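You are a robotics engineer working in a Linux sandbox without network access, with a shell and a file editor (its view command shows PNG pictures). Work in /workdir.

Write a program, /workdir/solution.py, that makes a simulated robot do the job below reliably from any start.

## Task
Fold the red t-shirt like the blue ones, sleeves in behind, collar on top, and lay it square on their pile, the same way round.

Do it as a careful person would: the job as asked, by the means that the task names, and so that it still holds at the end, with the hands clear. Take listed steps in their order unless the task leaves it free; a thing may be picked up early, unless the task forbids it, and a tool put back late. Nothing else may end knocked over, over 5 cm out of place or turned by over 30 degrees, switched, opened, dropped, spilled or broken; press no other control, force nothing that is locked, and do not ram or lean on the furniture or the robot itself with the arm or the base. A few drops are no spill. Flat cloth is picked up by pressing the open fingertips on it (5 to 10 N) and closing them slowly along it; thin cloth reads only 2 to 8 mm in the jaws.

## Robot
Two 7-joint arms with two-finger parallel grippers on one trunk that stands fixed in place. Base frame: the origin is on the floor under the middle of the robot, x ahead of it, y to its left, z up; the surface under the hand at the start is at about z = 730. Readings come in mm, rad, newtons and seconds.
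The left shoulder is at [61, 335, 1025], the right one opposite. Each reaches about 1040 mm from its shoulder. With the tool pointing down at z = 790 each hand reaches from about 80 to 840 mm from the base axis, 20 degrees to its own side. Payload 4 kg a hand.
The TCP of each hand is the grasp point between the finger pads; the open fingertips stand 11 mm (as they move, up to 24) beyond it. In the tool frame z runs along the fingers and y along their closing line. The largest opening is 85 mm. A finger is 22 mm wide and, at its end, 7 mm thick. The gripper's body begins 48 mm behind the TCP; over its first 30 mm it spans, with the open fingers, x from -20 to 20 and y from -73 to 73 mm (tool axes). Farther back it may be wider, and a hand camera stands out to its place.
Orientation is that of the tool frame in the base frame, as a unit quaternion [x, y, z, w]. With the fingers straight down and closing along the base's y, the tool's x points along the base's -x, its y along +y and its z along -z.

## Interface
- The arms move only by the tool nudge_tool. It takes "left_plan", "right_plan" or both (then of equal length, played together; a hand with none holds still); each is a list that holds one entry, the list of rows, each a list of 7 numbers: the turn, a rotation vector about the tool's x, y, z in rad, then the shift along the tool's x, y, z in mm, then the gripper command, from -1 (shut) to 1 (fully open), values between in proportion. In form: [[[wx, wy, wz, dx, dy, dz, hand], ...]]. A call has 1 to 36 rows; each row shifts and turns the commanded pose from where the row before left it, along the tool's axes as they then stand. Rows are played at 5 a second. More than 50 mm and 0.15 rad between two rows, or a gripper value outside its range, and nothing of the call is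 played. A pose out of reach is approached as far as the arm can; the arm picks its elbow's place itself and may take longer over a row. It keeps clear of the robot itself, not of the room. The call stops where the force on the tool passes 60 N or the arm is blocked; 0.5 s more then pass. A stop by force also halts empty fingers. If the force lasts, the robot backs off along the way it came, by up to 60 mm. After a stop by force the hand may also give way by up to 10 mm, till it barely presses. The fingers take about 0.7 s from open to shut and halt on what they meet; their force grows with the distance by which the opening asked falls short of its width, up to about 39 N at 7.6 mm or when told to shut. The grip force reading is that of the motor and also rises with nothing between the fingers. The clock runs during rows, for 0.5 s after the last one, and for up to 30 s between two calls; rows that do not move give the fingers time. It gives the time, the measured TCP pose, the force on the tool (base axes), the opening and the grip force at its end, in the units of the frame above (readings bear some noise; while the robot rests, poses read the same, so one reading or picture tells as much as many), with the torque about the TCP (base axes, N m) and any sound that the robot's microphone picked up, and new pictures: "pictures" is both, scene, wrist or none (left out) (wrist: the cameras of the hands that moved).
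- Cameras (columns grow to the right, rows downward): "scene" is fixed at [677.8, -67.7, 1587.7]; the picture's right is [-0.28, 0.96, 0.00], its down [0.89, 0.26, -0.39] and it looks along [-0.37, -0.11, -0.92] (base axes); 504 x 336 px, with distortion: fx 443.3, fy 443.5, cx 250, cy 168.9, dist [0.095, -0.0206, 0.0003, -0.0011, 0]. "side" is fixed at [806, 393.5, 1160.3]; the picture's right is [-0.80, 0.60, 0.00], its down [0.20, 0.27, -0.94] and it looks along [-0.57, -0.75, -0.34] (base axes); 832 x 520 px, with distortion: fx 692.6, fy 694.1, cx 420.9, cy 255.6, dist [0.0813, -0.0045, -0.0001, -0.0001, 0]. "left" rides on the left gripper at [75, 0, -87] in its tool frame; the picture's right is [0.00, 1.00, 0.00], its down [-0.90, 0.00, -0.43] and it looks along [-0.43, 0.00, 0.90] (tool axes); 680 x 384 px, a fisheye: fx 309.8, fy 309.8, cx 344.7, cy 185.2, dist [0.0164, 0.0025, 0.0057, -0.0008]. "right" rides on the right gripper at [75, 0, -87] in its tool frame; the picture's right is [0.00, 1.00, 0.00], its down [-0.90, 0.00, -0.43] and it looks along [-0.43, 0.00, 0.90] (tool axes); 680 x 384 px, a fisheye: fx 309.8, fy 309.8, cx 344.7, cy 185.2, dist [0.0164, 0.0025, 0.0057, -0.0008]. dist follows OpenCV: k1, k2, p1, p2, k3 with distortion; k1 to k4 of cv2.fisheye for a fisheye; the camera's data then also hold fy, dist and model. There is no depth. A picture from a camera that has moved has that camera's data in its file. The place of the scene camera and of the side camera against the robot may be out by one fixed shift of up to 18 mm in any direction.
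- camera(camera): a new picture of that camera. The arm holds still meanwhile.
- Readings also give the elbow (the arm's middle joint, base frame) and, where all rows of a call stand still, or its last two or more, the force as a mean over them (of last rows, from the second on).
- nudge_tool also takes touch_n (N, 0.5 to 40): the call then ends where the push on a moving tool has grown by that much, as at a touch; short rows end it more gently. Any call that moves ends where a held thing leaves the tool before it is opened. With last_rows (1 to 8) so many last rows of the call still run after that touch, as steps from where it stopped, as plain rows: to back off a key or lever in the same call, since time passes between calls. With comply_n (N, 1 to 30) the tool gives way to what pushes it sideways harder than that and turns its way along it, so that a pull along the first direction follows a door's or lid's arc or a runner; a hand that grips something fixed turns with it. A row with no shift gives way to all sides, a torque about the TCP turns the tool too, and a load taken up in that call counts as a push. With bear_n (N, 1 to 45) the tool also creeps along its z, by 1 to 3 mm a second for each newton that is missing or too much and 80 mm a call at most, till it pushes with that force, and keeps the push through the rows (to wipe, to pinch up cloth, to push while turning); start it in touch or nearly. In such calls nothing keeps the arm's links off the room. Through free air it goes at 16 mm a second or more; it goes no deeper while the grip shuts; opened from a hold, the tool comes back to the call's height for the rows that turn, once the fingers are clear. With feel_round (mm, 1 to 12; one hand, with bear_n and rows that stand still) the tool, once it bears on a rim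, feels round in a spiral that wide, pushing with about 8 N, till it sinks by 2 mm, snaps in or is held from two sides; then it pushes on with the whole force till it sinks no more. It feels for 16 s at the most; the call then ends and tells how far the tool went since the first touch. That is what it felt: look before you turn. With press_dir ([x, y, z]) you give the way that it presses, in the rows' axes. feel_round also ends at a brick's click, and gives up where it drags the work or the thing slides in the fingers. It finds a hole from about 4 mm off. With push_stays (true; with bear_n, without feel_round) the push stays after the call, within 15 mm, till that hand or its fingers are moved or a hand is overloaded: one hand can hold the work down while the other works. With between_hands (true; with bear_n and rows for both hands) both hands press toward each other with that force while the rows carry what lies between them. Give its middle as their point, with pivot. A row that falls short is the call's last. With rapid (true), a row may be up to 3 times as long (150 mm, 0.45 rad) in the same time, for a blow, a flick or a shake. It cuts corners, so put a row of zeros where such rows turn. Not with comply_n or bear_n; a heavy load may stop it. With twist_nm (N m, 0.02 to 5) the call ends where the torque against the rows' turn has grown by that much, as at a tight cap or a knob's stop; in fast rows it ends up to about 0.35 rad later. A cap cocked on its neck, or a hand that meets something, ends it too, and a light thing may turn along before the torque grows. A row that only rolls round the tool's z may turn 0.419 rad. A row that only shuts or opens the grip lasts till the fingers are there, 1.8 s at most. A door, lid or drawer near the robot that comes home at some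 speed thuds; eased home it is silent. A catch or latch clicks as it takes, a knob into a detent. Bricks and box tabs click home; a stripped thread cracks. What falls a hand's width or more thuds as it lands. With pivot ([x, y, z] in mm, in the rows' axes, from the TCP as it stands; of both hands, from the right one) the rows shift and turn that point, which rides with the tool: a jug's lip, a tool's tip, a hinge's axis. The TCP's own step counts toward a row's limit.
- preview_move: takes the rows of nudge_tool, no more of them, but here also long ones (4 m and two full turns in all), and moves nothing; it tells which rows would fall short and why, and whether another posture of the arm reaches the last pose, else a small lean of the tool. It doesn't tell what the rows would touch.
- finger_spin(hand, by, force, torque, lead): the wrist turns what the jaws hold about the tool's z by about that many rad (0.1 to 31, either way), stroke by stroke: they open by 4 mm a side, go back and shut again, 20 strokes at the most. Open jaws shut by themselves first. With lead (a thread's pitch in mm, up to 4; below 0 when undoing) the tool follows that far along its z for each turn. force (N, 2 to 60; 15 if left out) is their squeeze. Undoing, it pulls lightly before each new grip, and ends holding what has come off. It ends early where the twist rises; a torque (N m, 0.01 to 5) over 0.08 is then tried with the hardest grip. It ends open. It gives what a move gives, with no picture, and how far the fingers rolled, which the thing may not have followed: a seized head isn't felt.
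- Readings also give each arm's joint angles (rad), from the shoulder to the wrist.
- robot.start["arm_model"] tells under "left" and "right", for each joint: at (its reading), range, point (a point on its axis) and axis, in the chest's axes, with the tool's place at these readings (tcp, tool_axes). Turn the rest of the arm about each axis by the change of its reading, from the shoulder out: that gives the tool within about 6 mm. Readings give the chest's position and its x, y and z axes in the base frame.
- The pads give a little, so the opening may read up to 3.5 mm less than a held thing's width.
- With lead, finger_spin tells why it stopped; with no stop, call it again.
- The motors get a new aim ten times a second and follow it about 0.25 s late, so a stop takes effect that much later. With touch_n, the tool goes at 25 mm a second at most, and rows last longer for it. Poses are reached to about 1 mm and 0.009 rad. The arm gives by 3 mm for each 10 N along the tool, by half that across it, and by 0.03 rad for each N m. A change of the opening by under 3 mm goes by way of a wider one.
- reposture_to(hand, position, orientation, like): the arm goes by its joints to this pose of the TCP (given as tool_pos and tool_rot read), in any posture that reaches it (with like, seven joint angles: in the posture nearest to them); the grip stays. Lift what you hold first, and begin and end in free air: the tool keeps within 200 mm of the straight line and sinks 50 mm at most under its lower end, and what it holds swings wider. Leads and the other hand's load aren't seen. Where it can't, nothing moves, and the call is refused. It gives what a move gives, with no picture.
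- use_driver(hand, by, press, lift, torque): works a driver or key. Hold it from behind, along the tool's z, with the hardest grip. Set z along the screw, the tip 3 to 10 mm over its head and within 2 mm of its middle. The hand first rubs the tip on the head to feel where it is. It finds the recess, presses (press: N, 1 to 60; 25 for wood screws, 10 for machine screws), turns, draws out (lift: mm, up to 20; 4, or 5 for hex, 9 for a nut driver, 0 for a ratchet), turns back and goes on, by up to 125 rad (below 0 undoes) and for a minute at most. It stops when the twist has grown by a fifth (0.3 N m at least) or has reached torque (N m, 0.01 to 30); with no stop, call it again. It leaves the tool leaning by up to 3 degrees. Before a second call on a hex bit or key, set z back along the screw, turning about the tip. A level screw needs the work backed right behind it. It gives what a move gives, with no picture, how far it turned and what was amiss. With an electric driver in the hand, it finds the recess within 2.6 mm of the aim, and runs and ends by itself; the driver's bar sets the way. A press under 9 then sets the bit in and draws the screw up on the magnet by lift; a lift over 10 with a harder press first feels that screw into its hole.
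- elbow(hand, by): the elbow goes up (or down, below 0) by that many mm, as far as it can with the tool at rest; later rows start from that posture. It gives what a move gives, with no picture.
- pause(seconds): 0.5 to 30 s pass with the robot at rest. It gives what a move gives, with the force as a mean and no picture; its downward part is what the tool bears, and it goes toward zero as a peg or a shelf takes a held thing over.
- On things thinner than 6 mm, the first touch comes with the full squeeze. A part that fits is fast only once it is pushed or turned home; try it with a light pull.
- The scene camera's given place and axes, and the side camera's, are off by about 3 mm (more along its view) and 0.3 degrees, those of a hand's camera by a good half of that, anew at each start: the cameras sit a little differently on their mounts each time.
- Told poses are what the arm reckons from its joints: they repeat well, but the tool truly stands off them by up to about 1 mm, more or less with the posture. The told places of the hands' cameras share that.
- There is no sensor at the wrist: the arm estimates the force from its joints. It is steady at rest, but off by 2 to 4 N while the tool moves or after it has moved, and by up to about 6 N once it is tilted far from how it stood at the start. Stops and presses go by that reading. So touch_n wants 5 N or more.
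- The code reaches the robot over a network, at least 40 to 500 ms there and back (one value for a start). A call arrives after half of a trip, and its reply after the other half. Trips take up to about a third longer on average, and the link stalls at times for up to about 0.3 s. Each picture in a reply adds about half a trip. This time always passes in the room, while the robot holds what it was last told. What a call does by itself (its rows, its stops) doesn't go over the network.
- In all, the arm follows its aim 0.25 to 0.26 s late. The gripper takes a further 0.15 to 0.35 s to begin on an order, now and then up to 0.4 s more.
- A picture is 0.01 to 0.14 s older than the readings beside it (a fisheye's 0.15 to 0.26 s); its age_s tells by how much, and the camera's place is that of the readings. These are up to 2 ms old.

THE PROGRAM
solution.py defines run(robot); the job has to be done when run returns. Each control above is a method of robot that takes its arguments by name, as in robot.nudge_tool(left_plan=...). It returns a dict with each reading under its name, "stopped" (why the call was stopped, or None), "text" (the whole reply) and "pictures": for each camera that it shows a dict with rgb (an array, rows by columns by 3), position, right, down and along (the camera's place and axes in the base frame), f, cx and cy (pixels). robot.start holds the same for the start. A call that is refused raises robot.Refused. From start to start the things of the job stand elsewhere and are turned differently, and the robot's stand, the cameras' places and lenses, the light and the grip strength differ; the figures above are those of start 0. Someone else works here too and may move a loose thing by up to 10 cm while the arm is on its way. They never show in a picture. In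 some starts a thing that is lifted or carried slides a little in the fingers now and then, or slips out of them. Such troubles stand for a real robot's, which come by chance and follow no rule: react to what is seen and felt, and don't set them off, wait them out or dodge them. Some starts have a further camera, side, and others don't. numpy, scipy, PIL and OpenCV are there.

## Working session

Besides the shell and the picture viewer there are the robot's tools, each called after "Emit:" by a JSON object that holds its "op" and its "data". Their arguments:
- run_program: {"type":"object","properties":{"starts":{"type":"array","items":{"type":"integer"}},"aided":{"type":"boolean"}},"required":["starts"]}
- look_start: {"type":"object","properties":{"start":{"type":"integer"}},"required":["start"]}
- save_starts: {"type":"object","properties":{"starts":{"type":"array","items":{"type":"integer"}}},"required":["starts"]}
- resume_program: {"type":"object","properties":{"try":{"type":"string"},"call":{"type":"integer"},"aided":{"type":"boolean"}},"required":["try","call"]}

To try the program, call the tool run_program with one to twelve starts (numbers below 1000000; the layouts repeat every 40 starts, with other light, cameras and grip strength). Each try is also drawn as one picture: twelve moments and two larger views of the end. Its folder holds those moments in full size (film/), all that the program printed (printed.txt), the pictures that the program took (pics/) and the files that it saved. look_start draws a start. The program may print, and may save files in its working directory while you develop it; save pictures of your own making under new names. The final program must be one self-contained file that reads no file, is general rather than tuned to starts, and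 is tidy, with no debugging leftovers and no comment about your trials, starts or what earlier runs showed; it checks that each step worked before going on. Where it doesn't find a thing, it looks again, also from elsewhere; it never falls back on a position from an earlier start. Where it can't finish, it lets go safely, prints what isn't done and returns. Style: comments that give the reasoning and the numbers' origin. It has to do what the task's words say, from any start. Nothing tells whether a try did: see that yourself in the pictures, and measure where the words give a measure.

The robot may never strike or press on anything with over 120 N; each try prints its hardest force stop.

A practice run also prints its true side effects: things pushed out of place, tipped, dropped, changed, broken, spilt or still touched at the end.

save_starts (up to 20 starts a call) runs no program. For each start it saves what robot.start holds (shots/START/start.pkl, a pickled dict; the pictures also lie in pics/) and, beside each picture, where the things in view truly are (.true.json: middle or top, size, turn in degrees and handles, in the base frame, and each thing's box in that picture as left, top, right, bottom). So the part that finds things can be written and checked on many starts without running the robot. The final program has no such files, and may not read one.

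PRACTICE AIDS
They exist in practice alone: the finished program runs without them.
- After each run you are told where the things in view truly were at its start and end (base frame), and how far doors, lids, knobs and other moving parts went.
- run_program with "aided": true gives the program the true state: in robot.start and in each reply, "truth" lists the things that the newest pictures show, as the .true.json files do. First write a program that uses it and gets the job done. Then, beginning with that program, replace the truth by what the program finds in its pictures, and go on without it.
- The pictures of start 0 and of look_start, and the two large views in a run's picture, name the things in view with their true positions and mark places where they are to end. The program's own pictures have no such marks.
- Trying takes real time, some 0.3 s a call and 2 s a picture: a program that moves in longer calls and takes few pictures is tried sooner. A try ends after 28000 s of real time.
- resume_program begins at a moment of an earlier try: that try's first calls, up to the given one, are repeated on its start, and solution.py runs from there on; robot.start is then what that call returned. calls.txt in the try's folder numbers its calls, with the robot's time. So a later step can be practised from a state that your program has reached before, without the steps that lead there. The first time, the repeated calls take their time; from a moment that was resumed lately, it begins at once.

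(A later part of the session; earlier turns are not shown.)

```bash
cd /workdir && ls && wc -l src/*.py && cat src/a_head.py src/b_arms.py
```

```text
__pycache__
build.sh
dev
pics
runs
shots
solution.py
src
start0
tmp
   48 src/a_head.py
  233 src/b_arms.py
  259 src/c_see.py
  103 src/d_shirt.py
  272 src/e_steps.py
   96 src/f_run.py
 1011 total
"""Fold the red t-shirt like the blue ones and lay it on their pile.

Cloth never quite does as told, so the program is a loop: look at the bench, see how far the
shirt has come, and take the one step that fits.

    crumpled          -> open it out: hang it by its corners till one side lies flat
    one side flat     -> back up: turn it over;  print up: fold it lengthwise, sleeves behind
    a neat strip      -> fold it across and lay it on the pile
    a neat packet     -> draw it square onto the pile, or finish

Places and directions on the bench are complex numbers, x + iy of the base frame. Heights count
from the bench top. Lengths are in mm and angles in degrees.
"""
from collections import namedtuple

import cv2
import numpy as np
from scipy.optimize import minimize
from scipy.spatial import cKDTree
from scipy.spatial.transform import Rotation
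import time  #DEV
_log = open("log.txt", "w"); _t0 = time.time()  #DEV
def note(*a): print(*[np.round(v, 1) if isinstance(v, (float, complex, np.ndarray, np.floating)) else v for v in a], file=_log, flush=True)  #DEV


class Setback(Exception):
    """A step did not work. The hands let go, and the loop looks again."""


def toward(degrees):
    return np.exp(1j * np.radians(degrees))


def angle(z):
    return np.degrees(np.angle(z))


def unit(z):
    return z / (np.abs(z) + 1e-9)


def xy(z):
    return np.stack([np.real(z), np.imag(z)], -1)


def nearest_turn(degrees, to):
    return to + (degrees - to + 180) % 360 - 180


# ---------------------------------------------------------------------------------------------
# The arms
# ---------------------------------------------------------------------------------------------
HANDS = ("left", "right")
BENCH_Z = 730.0
SHOULDER = {"left": 61 + 335j, "right": 61 - 335j}
SHOULDER_HEIGHT = 1025 - BENCH_Z
UPPER_ARM, FOREARM, WRIST_TO_TIP = 421.0, 314.0, 332.0      # from the robot's arm model
TIP = 22.0                                                  # nearly shut fingertips beyond the TCP
CAMERA = np.array([75.0, 0.0, -87.0 - TIP])                 # from the fingertips, in tool axes
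OPEN, PINCH = 85.0, 35.0                                    # a 35 mm pinch raises a ridge that holds

# A pose is an array of five: the fingertips' place and height, the way the camera stands out
# from the hand (the fingers close across that), the way and angle by which the fingers lean out
# of the vertical, and the opening.
AT, HEIGHT, ROLL, LEAN, GAP = range(5)


def pose(at, height, roll, lean=0j, gap=0.0):
    return np.array([at, height, roll, lean, gap], complex)


def outward(hand, at):
    return unit(at - SHOULDER[hand])


def plain(hand, at, height, gap=0.0):
    """The arm's easiest pose at a place: the camera on the side away from the shoulder."""
    return pose(at, height, angle(outward(hand, at)), gap=gap)


def tool_frame(p):
    """The TCP's position and the tool's axes at a pose."""
    tilt = Rotation.from_rotvec([p[LEAN].imag, -p[LEAN].real, 0], degrees=True)
    axes = (tilt * Rotation.from_euler("z", p[ROLL].real, degrees=True)).as_matrix() @ np.diag([1.0, -1, -1])
    return np.array([p[AT].real, p[AT].imag, BENCH_Z + p[HEIGHT].real]) - TIP * axes[:, 2], axes


def arm_shape(hand, at, height, lean):
    """Elbow and wrist (from the shoulder) and the fingers' direction, with the elbow straight up."""
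    tilt = np.radians(np.abs(lean))
    fingers = np.concatenate([xy(np.sin(tilt) * unit(lean)), -np.cos(tilt)[..., None]], -1)
    wrist = np.append(xy(at - SHOULDER[hand]), height - SHOULDER_HEIGHT) - WRIST_TO_TIP * fingers
    far = np.linalg.norm(wrist, axis=-1, keepdims=True)
    along = wrist / far
    up = [0, 0, 1] - along * along[..., 2:]
    part = (far ** 2 + UPPER_ARM ** 2 - FOREARM ** 2) / (2 * far)
    rise = np.sqrt(np.maximum(UPPER_ARM ** 2 - part ** 2, 0))
    return part * along + rise * up / np.linalg.norm(up, axis=-1, keepdims=True), wrist, fingers


def in_reach(hand, at, height, lean):
    """Keeps 20 mm short of the stretched arm, and some degrees short of the elbow's and wrist's stops."""
    elbow, wrist, fingers = arm_shape(hand, at, height, np.asarray(lean))
    far = np.linalg.norm(wrist, axis=-1)
    bend = np.sum((wrist - elbow) * fingers, axis=-1) / FOREARM
    return (far > 270) & (far < UPPER_ARM + FOREARM - 20) & (bend > np.cos(np.radians(105)))


def lean_needed(hand, at, height, sideways=0.0):
    """The least outward lean with which the hand gets to a place; infinite if none will do."""
    leans = np.arange(-30.0, 125.0, 2.0)
    fine = in_reach(hand, at, height, (leans + 1j * sideways) * outward(hand, at))
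    return leans[fine][0] if fine.any() else np.inf


def eye(hand, at, distance):
    """A pose whose camera looks at a place from as steeply above as the arm can manage."""
    out = outward(hand, at)
    for lean in range(19, 86, 3):
        # The camera looks 25 degrees back. The place is put 6 above the picture's middle: the fingers hide its foot.
        sight = tool_frame(pose(0, 0, 0, (lean - 19) * out))[1][:, 2]
        tips = -distance * sight - tool_frame(pose(0, 0, angle(out), lean * out))[1] @ CAMERA
        p = pose(at + complex(*tips[:2]), tips[2], angle(out), lean * out, OPEN)
        if in_reach(hand, p[AT], tips[2], p[LEAN]):
            break
    return p


class Arms:
    """Moves the hands through poses, and raises Setback if they don't get there."""

    def __init__(self, robot):
        self.robot, self.reading = robot, robot.start
        self.gap = {h: OPEN if self.opening(h) > 20 else 0.0 for h in HANDS}
        self.floor = lambda p: 0.0      # the least height that is safe at a pose

    def opening(self, hand):
        return self.reading[hand + "_opening"]

    def holds(self, hand):
        """Cloth reads 2 to 8 mm in the jaws, and empty jaws read 0."""
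        return self.gap[hand] == 0 and self.opening(hand) > 0.8

    def frame(self, hand):
        return (np.array(self.reading[hand + "_tool_pos"], float),
                Rotation.from_quat(self.reading[hand + "_tool_rot"]).as_matrix())

    def pose(self, hand, up=0.0, gap=None):
        """The hand's present pose, or that pose raised or with another opening."""
        tcp, axes = self.frame(hand)
        tips = tcp + TIP * axes[:, 2]
        at = complex(*tips[:2])
        lean = np.degrees(np.arccos(np.clip(-axes[2, 2], -1, 1))) * unit(complex(*axes[:2, 2]))
        side = tool_frame(pose(0, 0, 0, lean))[1].T @ axes[:, 0]
        roll = nearest_turn(-angle(complex(*side[:2])), angle(outward(hand, at)))
        return pose(at, tips[2] - BENCH_Z + up, roll, lean, self.gap[hand] if gap is None else gap)

    def call(self, control, **arguments):
        try:
            self.reading = getattr(self.robot, control)(**arguments)
        except self.robot.Refused as why:
            raise Setback(f"{control} was refused: {why}")
        self.info(control)  #DEV
        if self.reading["stopped"]:
            raise Setback(f"a move was stopped: {self.reading['stopped']}")
    def info(self, tag):  #DEV
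        r = self.reading; self.n = getattr(self, "n", 0) + 1  #DEV
        note(f"  #{self.n} {tag[:5]} t={r['time']} real={time.time()-_t0:.0f}", *[f"{h[0].upper()}({p[AT].real:.0f},{p[AT].imag:.0f},{p[HEIGHT].real:.0f}) r{p[ROLL].real:.0f} l{abs(p[LEAN]):.0f} o{r[h+'_opening']} F{np.linalg.norm(r[h+'_ft_force']):.0f} sw{self.swing(h):.0f}" for h in HANDS for p in [self.pose(h)]])  #DEV
        for l in r["text"].split("\n"):  #DEV
            if not l.split(":")[0].strip().endswith(("time", "_pos", "_rot", "_force", "_torque", "_opening", " angles", "_elbow", "tool's z of", "chest position", "mean force", "chest axes", "taken")): note("     >", l[:240])  #DEV
        for t in r.get("truth") or []:  #DEV
            if "red t" in t["name"] and r.get("pictures"): note("     truth", np.array(t["own_corners"] + [t["neck"]], int).tolist(), t["lies_open"], t["top_z"])  #DEV

    def move(self, *legs, step=45.0, settle=0, **options):
        """Go through legs, each a pose by hand, in rows of `step` mm, then stand for `settle` rows."""
        hands = [h for h in HANDS if any(h in leg for leg in legs)]
        path = [np.array([self.pose(h) for h in hands])]
        for leg in legs:
            goal = np.array([leg.get(h, p) for h, p in zip(hands, path[-1])])
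            change = np.abs(goal - path[-1])
            rows = max(1, np.hypot(change[:, AT], change[:, HEIGHT]).max() / leg.get("step", step),
                       change[:, ROLL].max() / 7)
            path += list(np.linspace(path[-1], goal, int(np.ceil(rows)) + 1)[1:])
        path = np.array(path)
        for i, hand in enumerate(hands):
            self.lean_to_reach(hand, path[:, i])
            path[1:, i, HEIGHT] = [max(p[HEIGHT].real, self.floor(p)) for p in path[1:, i]]
        # A row may shift 50 mm and turn 8.6 degrees; longer ones are split.
        fine = []
        for a, b in zip(path, path[1:]):
            change = np.abs(b - a)
            rows = max(1, np.hypot(change[:, AT], change[:, HEIGHT]).max() / 46,
                       np.hypot(change[:, ROLL] + change[:, LEAN] * np.abs(a[:, LEAN]) / 200, change[:, LEAN]).max() / 8.2)
            fine += list(np.linspace(a, b, int(np.ceil(rows)) + 1)[1:])
        self.play(hands, fine + fine[-1:] * settle, **options)

    @staticmethod
    def lean_to_reach(hand, track):
        """Lean a track's poses outward where the arm needs it, beginning early: 4 degrees a row."""
        out = outward(hand, track[:, AT])
        lean = track[:, LEAN] / out
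        need = np.array([lean_needed(hand, p[AT], p[HEIGHT].real, own.imag) for p, own in zip(track, lean)])
        need[0] = min(need[0], lean[0].real)
        if np.isinf(need).any():
            raise Setback(f"the {hand} hand cannot reach that far")
        row = np.arange(len(need))
        need = np.max(need - 4 * np.abs(row[:, None] - row), axis=1)
        track[1:, LEAN] += (np.maximum(need - lean.real, 0) * out)[1:]

    def play(self, hands, path, pictures=None, **options):
        """Play one pose by hand and row, 36 rows a call."""
        for first in range(0, len(path), 36):
            part, plans = np.array(path[first:first + 36]), {}
            for i, hand in enumerate(hands):
                (tcp, axes), rows = self.frame(hand), []
                for p in part[:, i]:
                    to, to_axes = tool_frame(p)
                    turn = Rotation.from_matrix(axes.T @ to_axes).as_rotvec()
                    turn *= min(1, 0.149 / (np.linalg.norm(turn) + 1e-9))
                    grip = np.clip(2 * p[GAP].real / OPEN - 1, -1, 1)
                    rows.append([float(v) for v in (*turn, *axes.T @ (to - tcp), grip)])
                    tcp, axes = to, axes @ Rotation.from_rotvec(turn).as_matrix()
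                plans[hand + "_plan"] = [rows]
                self.gap[hand] = part[-1, i, GAP].real
            if pictures and first + 36 >= len(path):
                plans["pictures"] = pictures
            self.call("nudge_tool", **plans, **options)
            # A row that falls short ends the call without a stop, so compare the poses.
            for hand, p in zip(hands, part[-1]):
                if "bear_n" not in options and np.linalg.norm(self.frame(hand)[0] - tool_frame(p)[0]) > 25:
                    raise Setback(f"the {hand} hand did not get to its place")

    def swing(self, hand):
        """By how many mm the elbow stands off its place straight up."""
        p = self.pose(hand)
        upright = arm_shape(hand, p[AT], p[HEIGHT].real, np.asarray(p[LEAN]))[0]
        shoulder = np.append(xy(SHOULDER[hand]), BENCH_Z + SHOULDER_HEIGHT)
        return np.linalg.norm(self.reading[hand + "_elbow"] - shoulder - upright)

    def stand_upright(self, hand, p):
        """Go to a pose by the joints, elbow straight up: so it is clear of the wall and the other arm."""
        elbow, wrist, fingers = arm_shape(hand, p[AT], p[HEIGHT].real, np.asarray(p[LEAN]))
        upper, fore = elbow / UPPER_ARM, (wrist - elbow) / FOREARM
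        base = np.arctan2(wrist[1], wrist[0]) * (-1 if hand == "left" else 1)
        bends = np.arccos(np.clip([upper[2], upper @ fore, fore @ fingers], -1, 1))
        tcp, axes = tool_frame(p)
        self.call("reposture_to", hand=hand, position=tcp.tolist(),
                  orientation=Rotation.from_matrix(axes).as_quat().tolist(),
                  like=[float(v) for v in (base, bends[0], 0, bends[1], 0, bends[2], 0)])

    def look(self, poses):
        """Pictures from the hands' cameras at these poses, taken at rest."""
        self.move(poses, settle=2, pictures="wrist")
        return [self.reading["pictures"][h] for h in poses]

    def pinch(self, spots, others=None):
        """Pinch up the cloth at a pose by hand: press the open fingertips on it and shut them slowly."""
        hands = [h for h in HANDS if h in spots]

        def over(height):
            return {h: p + pose(0, height, 0, gap=PINCH) for h, p in spots.items()}
        self.move({**(others or {}), **over(150)}, over(15), settle=1)
        # Under bear_n the hands sink by themselves, 3 mm a row or more, till they press.
        sinking = round(max(self.pose(h)[HEIGHT].real for h in hands) / 3)
        path = []
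        for row, gap in enumerate([PINCH] * sinking + list(np.linspace(PINCH, 0, 7)[1:]) + [0, 0]):
            # Rows that only shut the grip would hurry it; a wiggle of under a millimetre keeps them slow.
            wiggle = 0.7 * (-1) ** row * (row >= sinking)
            path.append([p + pose(wiggle * toward(p[ROLL].real), 0, 0) for p in (self.pose(h, gap=gap) for h in hands)])
        self.play(hands, path, bear_n=8)
        self.check_hold(*hands)

    def check_hold(self, *hands):
        for hand in hands:
            if not self.holds(hand):
                raise Setback(f"the {hand} hand holds no cloth")

    def release(self, *hands):
        """Open no wider than the pinch, lest the fingers push the cloth, and rise clear of it."""
        self.move({h: self.pose(h, gap=PINCH - 3) for h in hands}, {h: self.pose(h, 130, PINCH - 3) for h in hands})
```

```bash
cd /workdir && cat src/c_see.py src/d_shirt.py
```

```text
# ---------------------------------------------------------------------------------------------
# Seeing
# ---------------------------------------------------------------------------------------------
CELL = 2.0          # mm a pixel of the view from above: about what a hand camera resolves from 550 mm
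CLOTH = 3.0         # the height of a shirt lying flat

# The right half of the open gripper in its own camera's picture: columns from the middle, rows.
OWN_FINGER = np.array([(103, 226), (130, 226), (172, 280), (195, 297), (243, 293), (258, 315), (292, 384),
                       (0, 384), (0, 364), (64, 364), (100, 380), (124, 342), (96, 272)])


def disc(radius):
    size = 2 * int(radius / CELL) + 1
    return cv2.getStructuringElement(cv2.MORPH_ELLIPSE, (size, size))


def seen_from(picture, places, heights):
    """A fisheye picture's colours at these places, as parts of the bench's white, and their weights."""
    colour = np.log(cv2.GaussianBlur(picture["rgb"].astype(np.float32), (0, 0), 0.6) + 4)
    white = (colour[..., 1] > np.percentile(colour[..., 1], 80)) & (np.abs(colour[..., 0] - colour[..., 1]) < 0.25)
    colour = np.exp(colour - np.median(colour[white], axis=0)).astype(np.float32)

    ray = np.dstack([places.real, places.imag, BENCH_Z + heights]) - picture["position"]
    across = ray @ picture["right"] + 1j * (ray @ picture["down"])
    off_axis = np.arctan2(np.abs(across), ray @ picture["along"])
    pixel = unit(across) * off_axis * np.polyval([*picture["dist"][::-1], 1], off_axis ** 2)
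    pixel[off_axis > 1.1] = -9
    column = (picture["cx"] + picture["f"] * pixel.real).astype(np.float32)
    row = (picture["cy"] + picture["fy"] * pixel.imag).astype(np.float32)

    free = np.ones(colour.shape[:2], np.uint8)
    for side in (1, -1):
        cv2.fillPoly(free, [np.int32(OWN_FINGER * [side, 1] + [picture["cx"], 0])], 0)
    free = cv2.distanceTransform(np.pad(free, 1), cv2.DIST_L2, 3)[1:-1, 1:-1]
    # Steep and near views count most: there a fold's height shifts it least.
    far = np.linalg.norm(ray, axis=-1)
    weight = np.clip(cv2.remap(free, column, row, cv2.INTER_LINEAR) / 12 - 0.15, 0, 1) ** 2
    return cv2.remap(colour, column, row, cv2.INTER_LINEAR), weight * (ray[..., 2] / far) ** 16 * (400 / far) ** 4


def largest_patch(mask):
    """A mask's largest piece, with its holes (the print) filled."""
    mask = cv2.morphologyEx(mask.astype(np.uint8), cv2.MORPH_OPEN, disc(2))
    mask = cv2.morphologyEx(mask, cv2.MORPH_CLOSE, disc(4))
    outlines = cv2.findContours(mask, cv2.RETR_EXTERNAL, cv2.CHAIN_APPROX_NONE)[0]
    patch = np.zeros_like(mask)
    if outlines:
        cv2.drawContours(patch, [max(outlines, key=cv2.contourArea)], 0, 1, cv2.FILLED)
    return patch > 0


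class Box(namedtuple("Box", "middle way length width")):
    """A rectangle on the bench; `way` points along its length, to the collar where it has one."""

    @classmethod
    def around(cls, points):
        middle, (a, b), turn = cv2.minAreaRect(xy(points).astype(np.float32))
        return cls(complex(*middle), toward(turn if a > b else turn + 90), max(a, b), min(a, b))

    def local(self, at):
        return (at - self.middle) / self.way

    def outside(self, at):
        """How far places lie outside the rectangle; below 0 within it."""
        own = self.local(at)
        return np.maximum(np.abs(own.real) - self.length / 2, np.abs(own.imag) - self.width / 2)

    def corners(self):
        return self.middle + self.way * np.array([a * self.length + b * self.width
                                                  for a in (0.5, -0.5) for b in (0.5j, -0.5j)])


class View:
    """The bench between two corners as from straight above, pieced together from pictures."""

    def __init__(self, pictures, low, high, surface=lambda at: np.zeros(at.shape)):
        self.places = np.arange(high.real, low.real, -CELL)[:, None] + 1j * np.arange(high.imag, low.imag, -CELL)
        heights = surface(self.places) + CLOTH
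        colours, weights = map(np.array, zip(*(seen_from(p, self.places, heights) for p in pictures)))
        self.seen = weights.sum(0) > 0
        colour = (colours * weights[..., None]).sum(0) / (weights.sum(0)[..., None] + 1e-30)
        colour[~self.seen] = 1
        self.colour = colour  #DEV
        self.bright = colour[..., 1].astype(np.float32)
        # Log ratios to green don't change in a shadow. The red cloth reads about 0.55 and 0.15,
        # the blue -0.25 and 0.3; the bounds lie halfway to the bench's white.
        reddish, bluish = np.log(colour[..., 0] / colour[..., 1]), np.log(colour[..., 2] / colour[..., 1])
        self.tint = np.hypot(reddish, bluish)
        self.red = largest_patch((reddish > 0.27) & (bluish > -0.03))
        self.any_blue = (reddish < -0.05) & (bluish - reddish > 0.27)
        self.blue = largest_patch(self.any_blue)

    def dark_lines(self):
        """How much darker than their surroundings narrow things are, from 0 to 1."""
        return 1 - self.bright / cv2.morphologyEx(self.bright, cv2.MORPH_CLOSE, np.ones((21, 21)))

    def rim(self):
        """The red cloth's outline, where it is not merely the end of the pictures, and its outward normals."""
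        outlines = cv2.findContours(self.red.astype(np.uint8), cv2.RETR_EXTERNAL, cv2.CHAIN_APPROX_NONE)[0]
        if not outlines:
            raise Setback("the red shirt was not seen")
        cells = tuple(max(outlines, key=len)[:, 0, ::-1].T)
        points = sum(np.roll(self.places[cells], k) for k in range(-2, 3)) / 5
        sense = np.sign(np.sum((points.conjugate() * np.roll(points, -1)).imag))
        normals = -1j * sense * unit(np.roll(points, -5) - np.roll(points, 5))
        true = cv2.erode(self.seen.astype(np.uint8), disc(6))[cells] > 0
        return points[true], normals[true]

    def print_on(self, cloth, near=None):
        """The middle of the shirts' round white print on this cloth, and what part of its ring shows."""
        inner = cv2.erode(cloth.astype(np.uint8), disc(6)) > 0
        if not inner.any():
            return 0j, 0.0
        pale = inner & (self.bright > 1.25 * np.median(self.bright[inner])) & (self.tint < 0.6 * np.median(self.tint[inner]))
        ring = np.abs(np.hypot(*np.mgrid[-32:33, -32:33]) * CELL - PRINT_RADIUS) < 4
        shows = cv2.filter2D(cv2.dilate(pale.astype(np.float32), disc(2)), -1, ring / ring.sum(), borderType=cv2.BORDER_CONSTANT)
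        if near is not None:
            shows *= np.abs(self.places - near) < 35
        best = shows > 0.9 * shows.max()
        return (self.places[best].mean(), shows.max()) if best.any() else (0j, 0.0)
    def keep(self, name, marks=(), dots=()):  #DEV
        im = np.clip(self.colour[..., ::-1] * 220, 0, 255).astype(np.uint8); hi = self.places[0, 0]  #DEV
        px = lambda z: (int((hi.imag - z.imag) / CELL), int((hi.real - z.real) / CELL))  #DEV
        for z in dots: cv2.circle(im, px(z), 1, (0, 255, 255), -1)  #DEV
        for z in marks: cv2.circle(im, px(z), 5, (0, 255, 0), 2)  #DEV
        View.count = getattr(View, "count", 0) + 1  #DEV
        cv2.imwrite(f"top_{View.count:02d}{name}_{int(hi.real)}_{int(hi.imag)}.png", im)  #DEV


class Bench:
    """The room there is to work in: the bench's edge, two walls, the pile, and others' things."""

    def __init__(self, arms):
        self.arms = arms
        for hand in HANDS:
            arms.stand_upright(hand, eye(hand, 400 + 1j * SHOULDER[hand].imag, 590))
        # Rows of pictures across all that the arms can reach; more rows if the first don't show both piles.
        pictures = []
        for row, x in enumerate((350, 740, 550, 220)):
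            pictures += arms.look({h: eye(h, x + 1j * SHOULDER[h].imag, 590) for h in HANDS})
            view = View(pictures, 100 - 1150j, 1120 + 800j)
            if row > 0 and min(view.red.sum(), view.blue.sum()) * CELL ** 2 > 150 ** 2:
                break
        else:
            raise Setback("the red shirt and the pile of blue ones were not both found")
        self.pile = Box.around(view.places[view.blue])
        self.pile_top = 30.0        # a first guess: two folded shirts
        self.things = np.zeros(0, complex)
        self.find_edges(view)
        # Until a closer look, all is taken as free between the pile and a shirt's length from it.
        self.left = self.pile.corners().imag.max() + LENGTH
        nearer = self.look_over()
        self.measure_pile(pictures + nearer, nearer[1::2])
        self.find_things(self.view(nearer))
        arms.floor = self.floor
        view.keep("wide", [self.near + 1j * self.right, self.back + 1j * self.left, *self.pile.corners()])  #DEV

    def find_edges(self, view):
        """The bench stands square to the robot. Floor shows before it, and a dark seam at each wall."""
        x, y = view.places[:, 0].real, view.places[0].imag
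        pile = self.pile.corners()
        beside_pile = np.abs(y - pile.imag.max() - 330) < 220
        bench = (view.seen & (view.tint < 0.15) & (view.bright > 0.5)) | view.red
        self.near = x[(bench[:, beside_pile].mean(axis=1) < 0.5) & (x < self.pile.middle.real)].max(initial=x.min())
        dark = view.dark_lines()
        self.back = x[np.argmax(np.median(dark[:, beside_pile], axis=1) * (x > pile.real.max()))]
        on_bench = (x > self.near) & (x < self.back)
        self.right = y[np.argmax(np.percentile(dark[on_bench], 30, axis=0) * (y < self.pile.middle.imag))]

    def surface(self, at):
        """The height of what lies under the red shirt at these places."""
        return np.where(self.pile.outside(at) < 0, self.pile_top, 0.0)

    def floor(self, p):
        """Keeps the fingers off the pile. At its height they span 90 by 22 mm, and more if they lean."""
        across = 1j * toward(p[ROLL].real)
        fingers = p[AT] + np.array([26 * across, -26 * across, -0.6 * p[LEAN]])
        return self.pile_top + 15 if self.pile.outside(fingers).min() < 20 else 0.0

    def view(self, pictures):
        return View(pictures, complex(self.near - 60, self.right), complex(self.back, self.left + 160), self.surface)

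    def pile_view(self, pictures, height):
        """The pile and what lies round it, all taken to be at one height."""
        return View(pictures, self.pile.middle - 340 - 340j, self.pile.middle + 340 + 340j, lambda at: np.full(at.shape, height))

    def look_over(self):
        """Left and right pictures in turn. The right ones are from over the pile, where its sides don't show."""
        pictures = []
        for x, ahead in ((170, -130), (500, 180)):
            eyes = {"left": eye("left", complex(self.near + x, self.pile.middle.imag + 500), 520),
                    "right": eye("right", self.pile.middle + ahead, 520)}
            pictures += self.arms.look(eyes)
            for hand in HANDS:
                if self.arms.swing(hand) > 50:
                    self.arms.stand_upright(hand, eyes[hand])
        return pictures

    def survey(self):
        """Views of the whole place of work and of the pile's top; notes where the pile and others' things are."""
        pictures = self.look_over()
        self.follow_pile(self.pile_view(pictures[1::2], self.pile_top))
        view = self.view(pictures)
        self.find_things(view)
        return view, self.pile_view(pictures[1::2], self.pile_top + 8)

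    def measure_pile(self, pictures, from_above):
        """The lines of sight to the pile's print meet at the height of its top."""
        sights = []
        for picture in pictures:
            view = self.pile_view([picture], self.pile_top)
            at, shows = view.print_on(view.seen & (self.pile.outside(view.places) < -25))
            if shows > 0.6:
                x, y, z = picture["position"]
                sights.append((at, (complex(x, y) - at) / (z - BENCH_Z - self.pile_top)))
        if not sights:
            raise Setback("the print on the pile was not seen")
        at, slope = np.array(sights).T
        slope -= slope.mean()
        self.pile_top -= np.sum(at * slope.conj()).real / (np.sum(np.abs(slope) ** 2) + 0.01)
        view = self.pile_view(from_above, self.pile_top)
        box = Box.around(view.places[view.blue])
        # The print lies below the middle of a folded shirt, away from the collar.
        self.pile = box._replace(way=-box.way * np.sign(box.local(at.mean()).real))
        note("pile measured", self.pile.middle, angle(self.pile.way), box.length, box.width, "top", self.pile_top, "sights", len(sights))  #DEV

    def follow_pile(self, view):
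        """The pile may be half covered: shift it by the least that leaves no blue outside it and no bench inside."""
        cloth = cv2.dilate((view.red | view.blue | view.any_blue).astype(np.uint8), disc(6)) > 0
        blue = view.places[cv2.erode(view.any_blue.astype(np.uint8), disc(4)) > 0][::3]
        bare = view.places[view.seen & ~cloth][::3]

        def shifted(change):
            return self.pile._replace(middle=self.pile.middle + complex(*change[:2]), way=self.pile.way * toward(change[2] / 3))

        def misfit(change):
            box = shifted(change)
            # Beside the collar, bench shows 12 mm deep within the box.
            return (np.clip(box.outside(blue), 0, 120).sum() + np.clip(-12 - box.outside(bare), 0, 120).sum()
                    + 5 * np.linalg.norm(change))
        self.pile = shifted(minimize(misfit, np.zeros(3), method="Nelder-Mead",
                                     options={"initial_simplex": 10 * np.eye(4, 3, -1), "xatol": 0.5, "fatol": 5}).x)
        note("pile", self.pile.middle, angle(self.pile.way))  #DEV

    def find_things(self, view):
        """Whatever is tinted or dark on the bench, and is no shirt, must not be brushed."""
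        at = view.places
        shirts = cv2.dilate(view.red.astype(np.uint8), disc(50)) > 0
        things = ((view.tint > 0.17) | (view.dark_lines() > 0.25)) & ~shirts & (at.imag > self.pile.corners().imag.max() + 60)
        things &= (at.real > self.near + 20) & (at.real < self.back - 40)
        things = cv2.morphologyEx(things.astype(np.uint8), cv2.MORPH_OPEN, disc(2)) > 0
        # What the red shirt's margin now hides is kept from the look before.
        earlier = self.things
        if shirts.any() and earlier.size:
            earlier = earlier[cKDTree(xy(at[shirts][::7])).query(xy(earlier))[0] < 8]
        self.things = np.append(at[things], earlier)
        self.left = self.things.imag.min(initial=self.pile.corners().imag.max() + 700)
        note("bench near", self.near, "back", self.back, "right", self.right, "left", self.left)  #DEV

# ---------------------------------------------------------------------------------------------
# The shirt
# ---------------------------------------------------------------------------------------------
# Half of its outline, measured on the shirt lying flat, in its own frame: the real part runs up
# to the top of the shoulders, the imaginary part out from the middle line. Each name is that of
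# the edge which begins at the point.
OUTLINE = [("hem", -655 + 0j), ("side", -655 + 240j), ("armpit", -258 + 240j), ("cuff", -270 + 289j),
           ("sleeve", -145 + 363j), ("shoulder", -52 + 207j), ("neck", 78j), (None, -20 + 0j)]
LENGTH, HEM_CORNER, SHOULDER_END = 655.0, -655 + 240j, -52 + 207j
PRINT, PRINT_RADIUS = -235.0, 56.0      # the round print, which only the front has


def outline_samples():
    """Points 8 mm apart round the whole outline, their outward normals, and their edges' names."""
    points, normals, names = [], [], []
    for (name, a), (_, b) in zip(OUTLINE, OUTLINE[1:]):
        count = round(abs(b - a) / 8)
        points += [a + (b - a) * (k + 0.5) / count for k in range(count)]
        normals += [1j * unit(b - a)] * count
        names += [name] * count
    return np.append(points, np.conj(points)), np.append(normals, np.conj(normals)), np.array(names * 2)


POINTS, NORMALS, EDGES = outline_samples()


class Match(namedtuple("Match", "origin way found")):
    """The flat shirt's outline laid over a view; `found` tells which of its points the cloth's rim meets."""

    def at(self, own, side=1):
        """The place of a point of the shirt, on its side to the left (1) or right (-1) of `way`."""
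        return self.origin + self.way * (own if side > 0 else np.conj(own))

    def shows(self, side, *edges, near=None):
        """The part of these edges, or of the outline within 110 mm of a point, that lies flat."""
        own = POINTS if side > 0 else POINTS.conj()
        chosen = np.isin(EDGES, edges) if near is None else np.abs(own - near) < 110
        return self.found[chosen & (own.imag > 0)].mean()

    def shoulder_hold(self, side):
        """The own point, as near the shoulder's end as the edge lies flat, to take this side up by; or None."""
        own = POINTS if side > 0 else POINTS.conj()
        edge = np.flatnonzero(np.isin(EDGES, ("sleeve", "shoulder")) & (own.imag > 0))
        flat = edge[np.convolve(self.found[edge], np.ones(7), "same") > 5.5]
        if not flat.size:
            return None
        best = flat[np.argmin(np.abs(own[flat] - SHOULDER_END))] % (len(POINTS) // 2)
        return POINTS[best] - 20 * NORMALS[best]


def match_outline(view):
    """The flat outline's best fit to the cloth's rim, of which any part may be crumpled or hidden."""
    rim, normals = view.rim()
    # Each pair of a rim point and an outline point votes for a turn and a place of the shirt's middle.
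    way = normals[::4, None] / NORMALS
    middle = rim[::4, None] - way * (POINTS + LENGTH / 2)
    votes = np.stack([angle(way) / 6, middle.real / 24, middle.imag / 24], -1).reshape(-1, 3).round()
    guesses, counts = np.unique(votes, axis=0, return_counts=True)
    tree = cKDTree(np.c_[xy(rim), 25 * xy(normals)])
    matches = []
    for turn, x, y in guesses[np.argsort(-counts)[:60]]:
        way = toward(6 * turn)
        origin = 24 * complex(x, y) + way * LENGTH / 2
        # Draw the outline onto the rim by least squares, heeding ever nearer points only.
        for within in (40, 30, 22, 16, 16, 13, 13):
            points, facing = origin + way * POINTS, way * NORMALS
            distance, nearest = tree.query(np.c_[xy(points), 25 * xy(facing)])
            found = distance < within
            if found.sum() < 8:
                break
            points, facing = points[found], facing[found]
            centre = points.mean()
            effect = np.c_[xy(facing), ((points - centre).conj() * facing).imag / 200]
            error = ((rim[nearest[found]] - points) * facing.conj()).real
            dx, dy, arc = np.linalg.solve(effect.T @ effect + 0.3 * np.eye(3), effect.T @ error)
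            turn = np.exp(1j * arc / 200)
            origin, way = centre + (origin - centre) * turn + complex(dx, dy), way * turn
        matches.append(Match(origin, way, found))
    return max(matches, key=lambda match: match.found.sum())


class Tip(namedtuple("Tip", "at inward")):
    """A tip of the cloth's rim, and the way into the cloth from there."""

    @classmethod
    def of(cls, view, at):
        return cls(at, unit(view.places[view.red & (np.abs(view.places - at) < 30)].mean() - at))

    def within(self, depth):
        return self.at + depth * self.inward


def tips_of(view):
    """The rim's tips: the sharpest first, and of two alike the nearer."""
    rim, _ = view.rim()
    # A square corner covers a quarter of a circle round its tip, a straight edge a half.
    cover = cKDTree(xy(view.places[view.red])).query_ball_point(xy(rim), 40, return_length=True) * CELL ** 2 / (np.pi * 40 ** 2)
    tips = []
    for point in rim[np.argsort(cover + 0.0003 * rim.real)]:
        if all(abs(point - other) > 70 for other in tips):
            tips.append(point)
    return [Tip.of(view, tip) for tip in tips[:12]]
```

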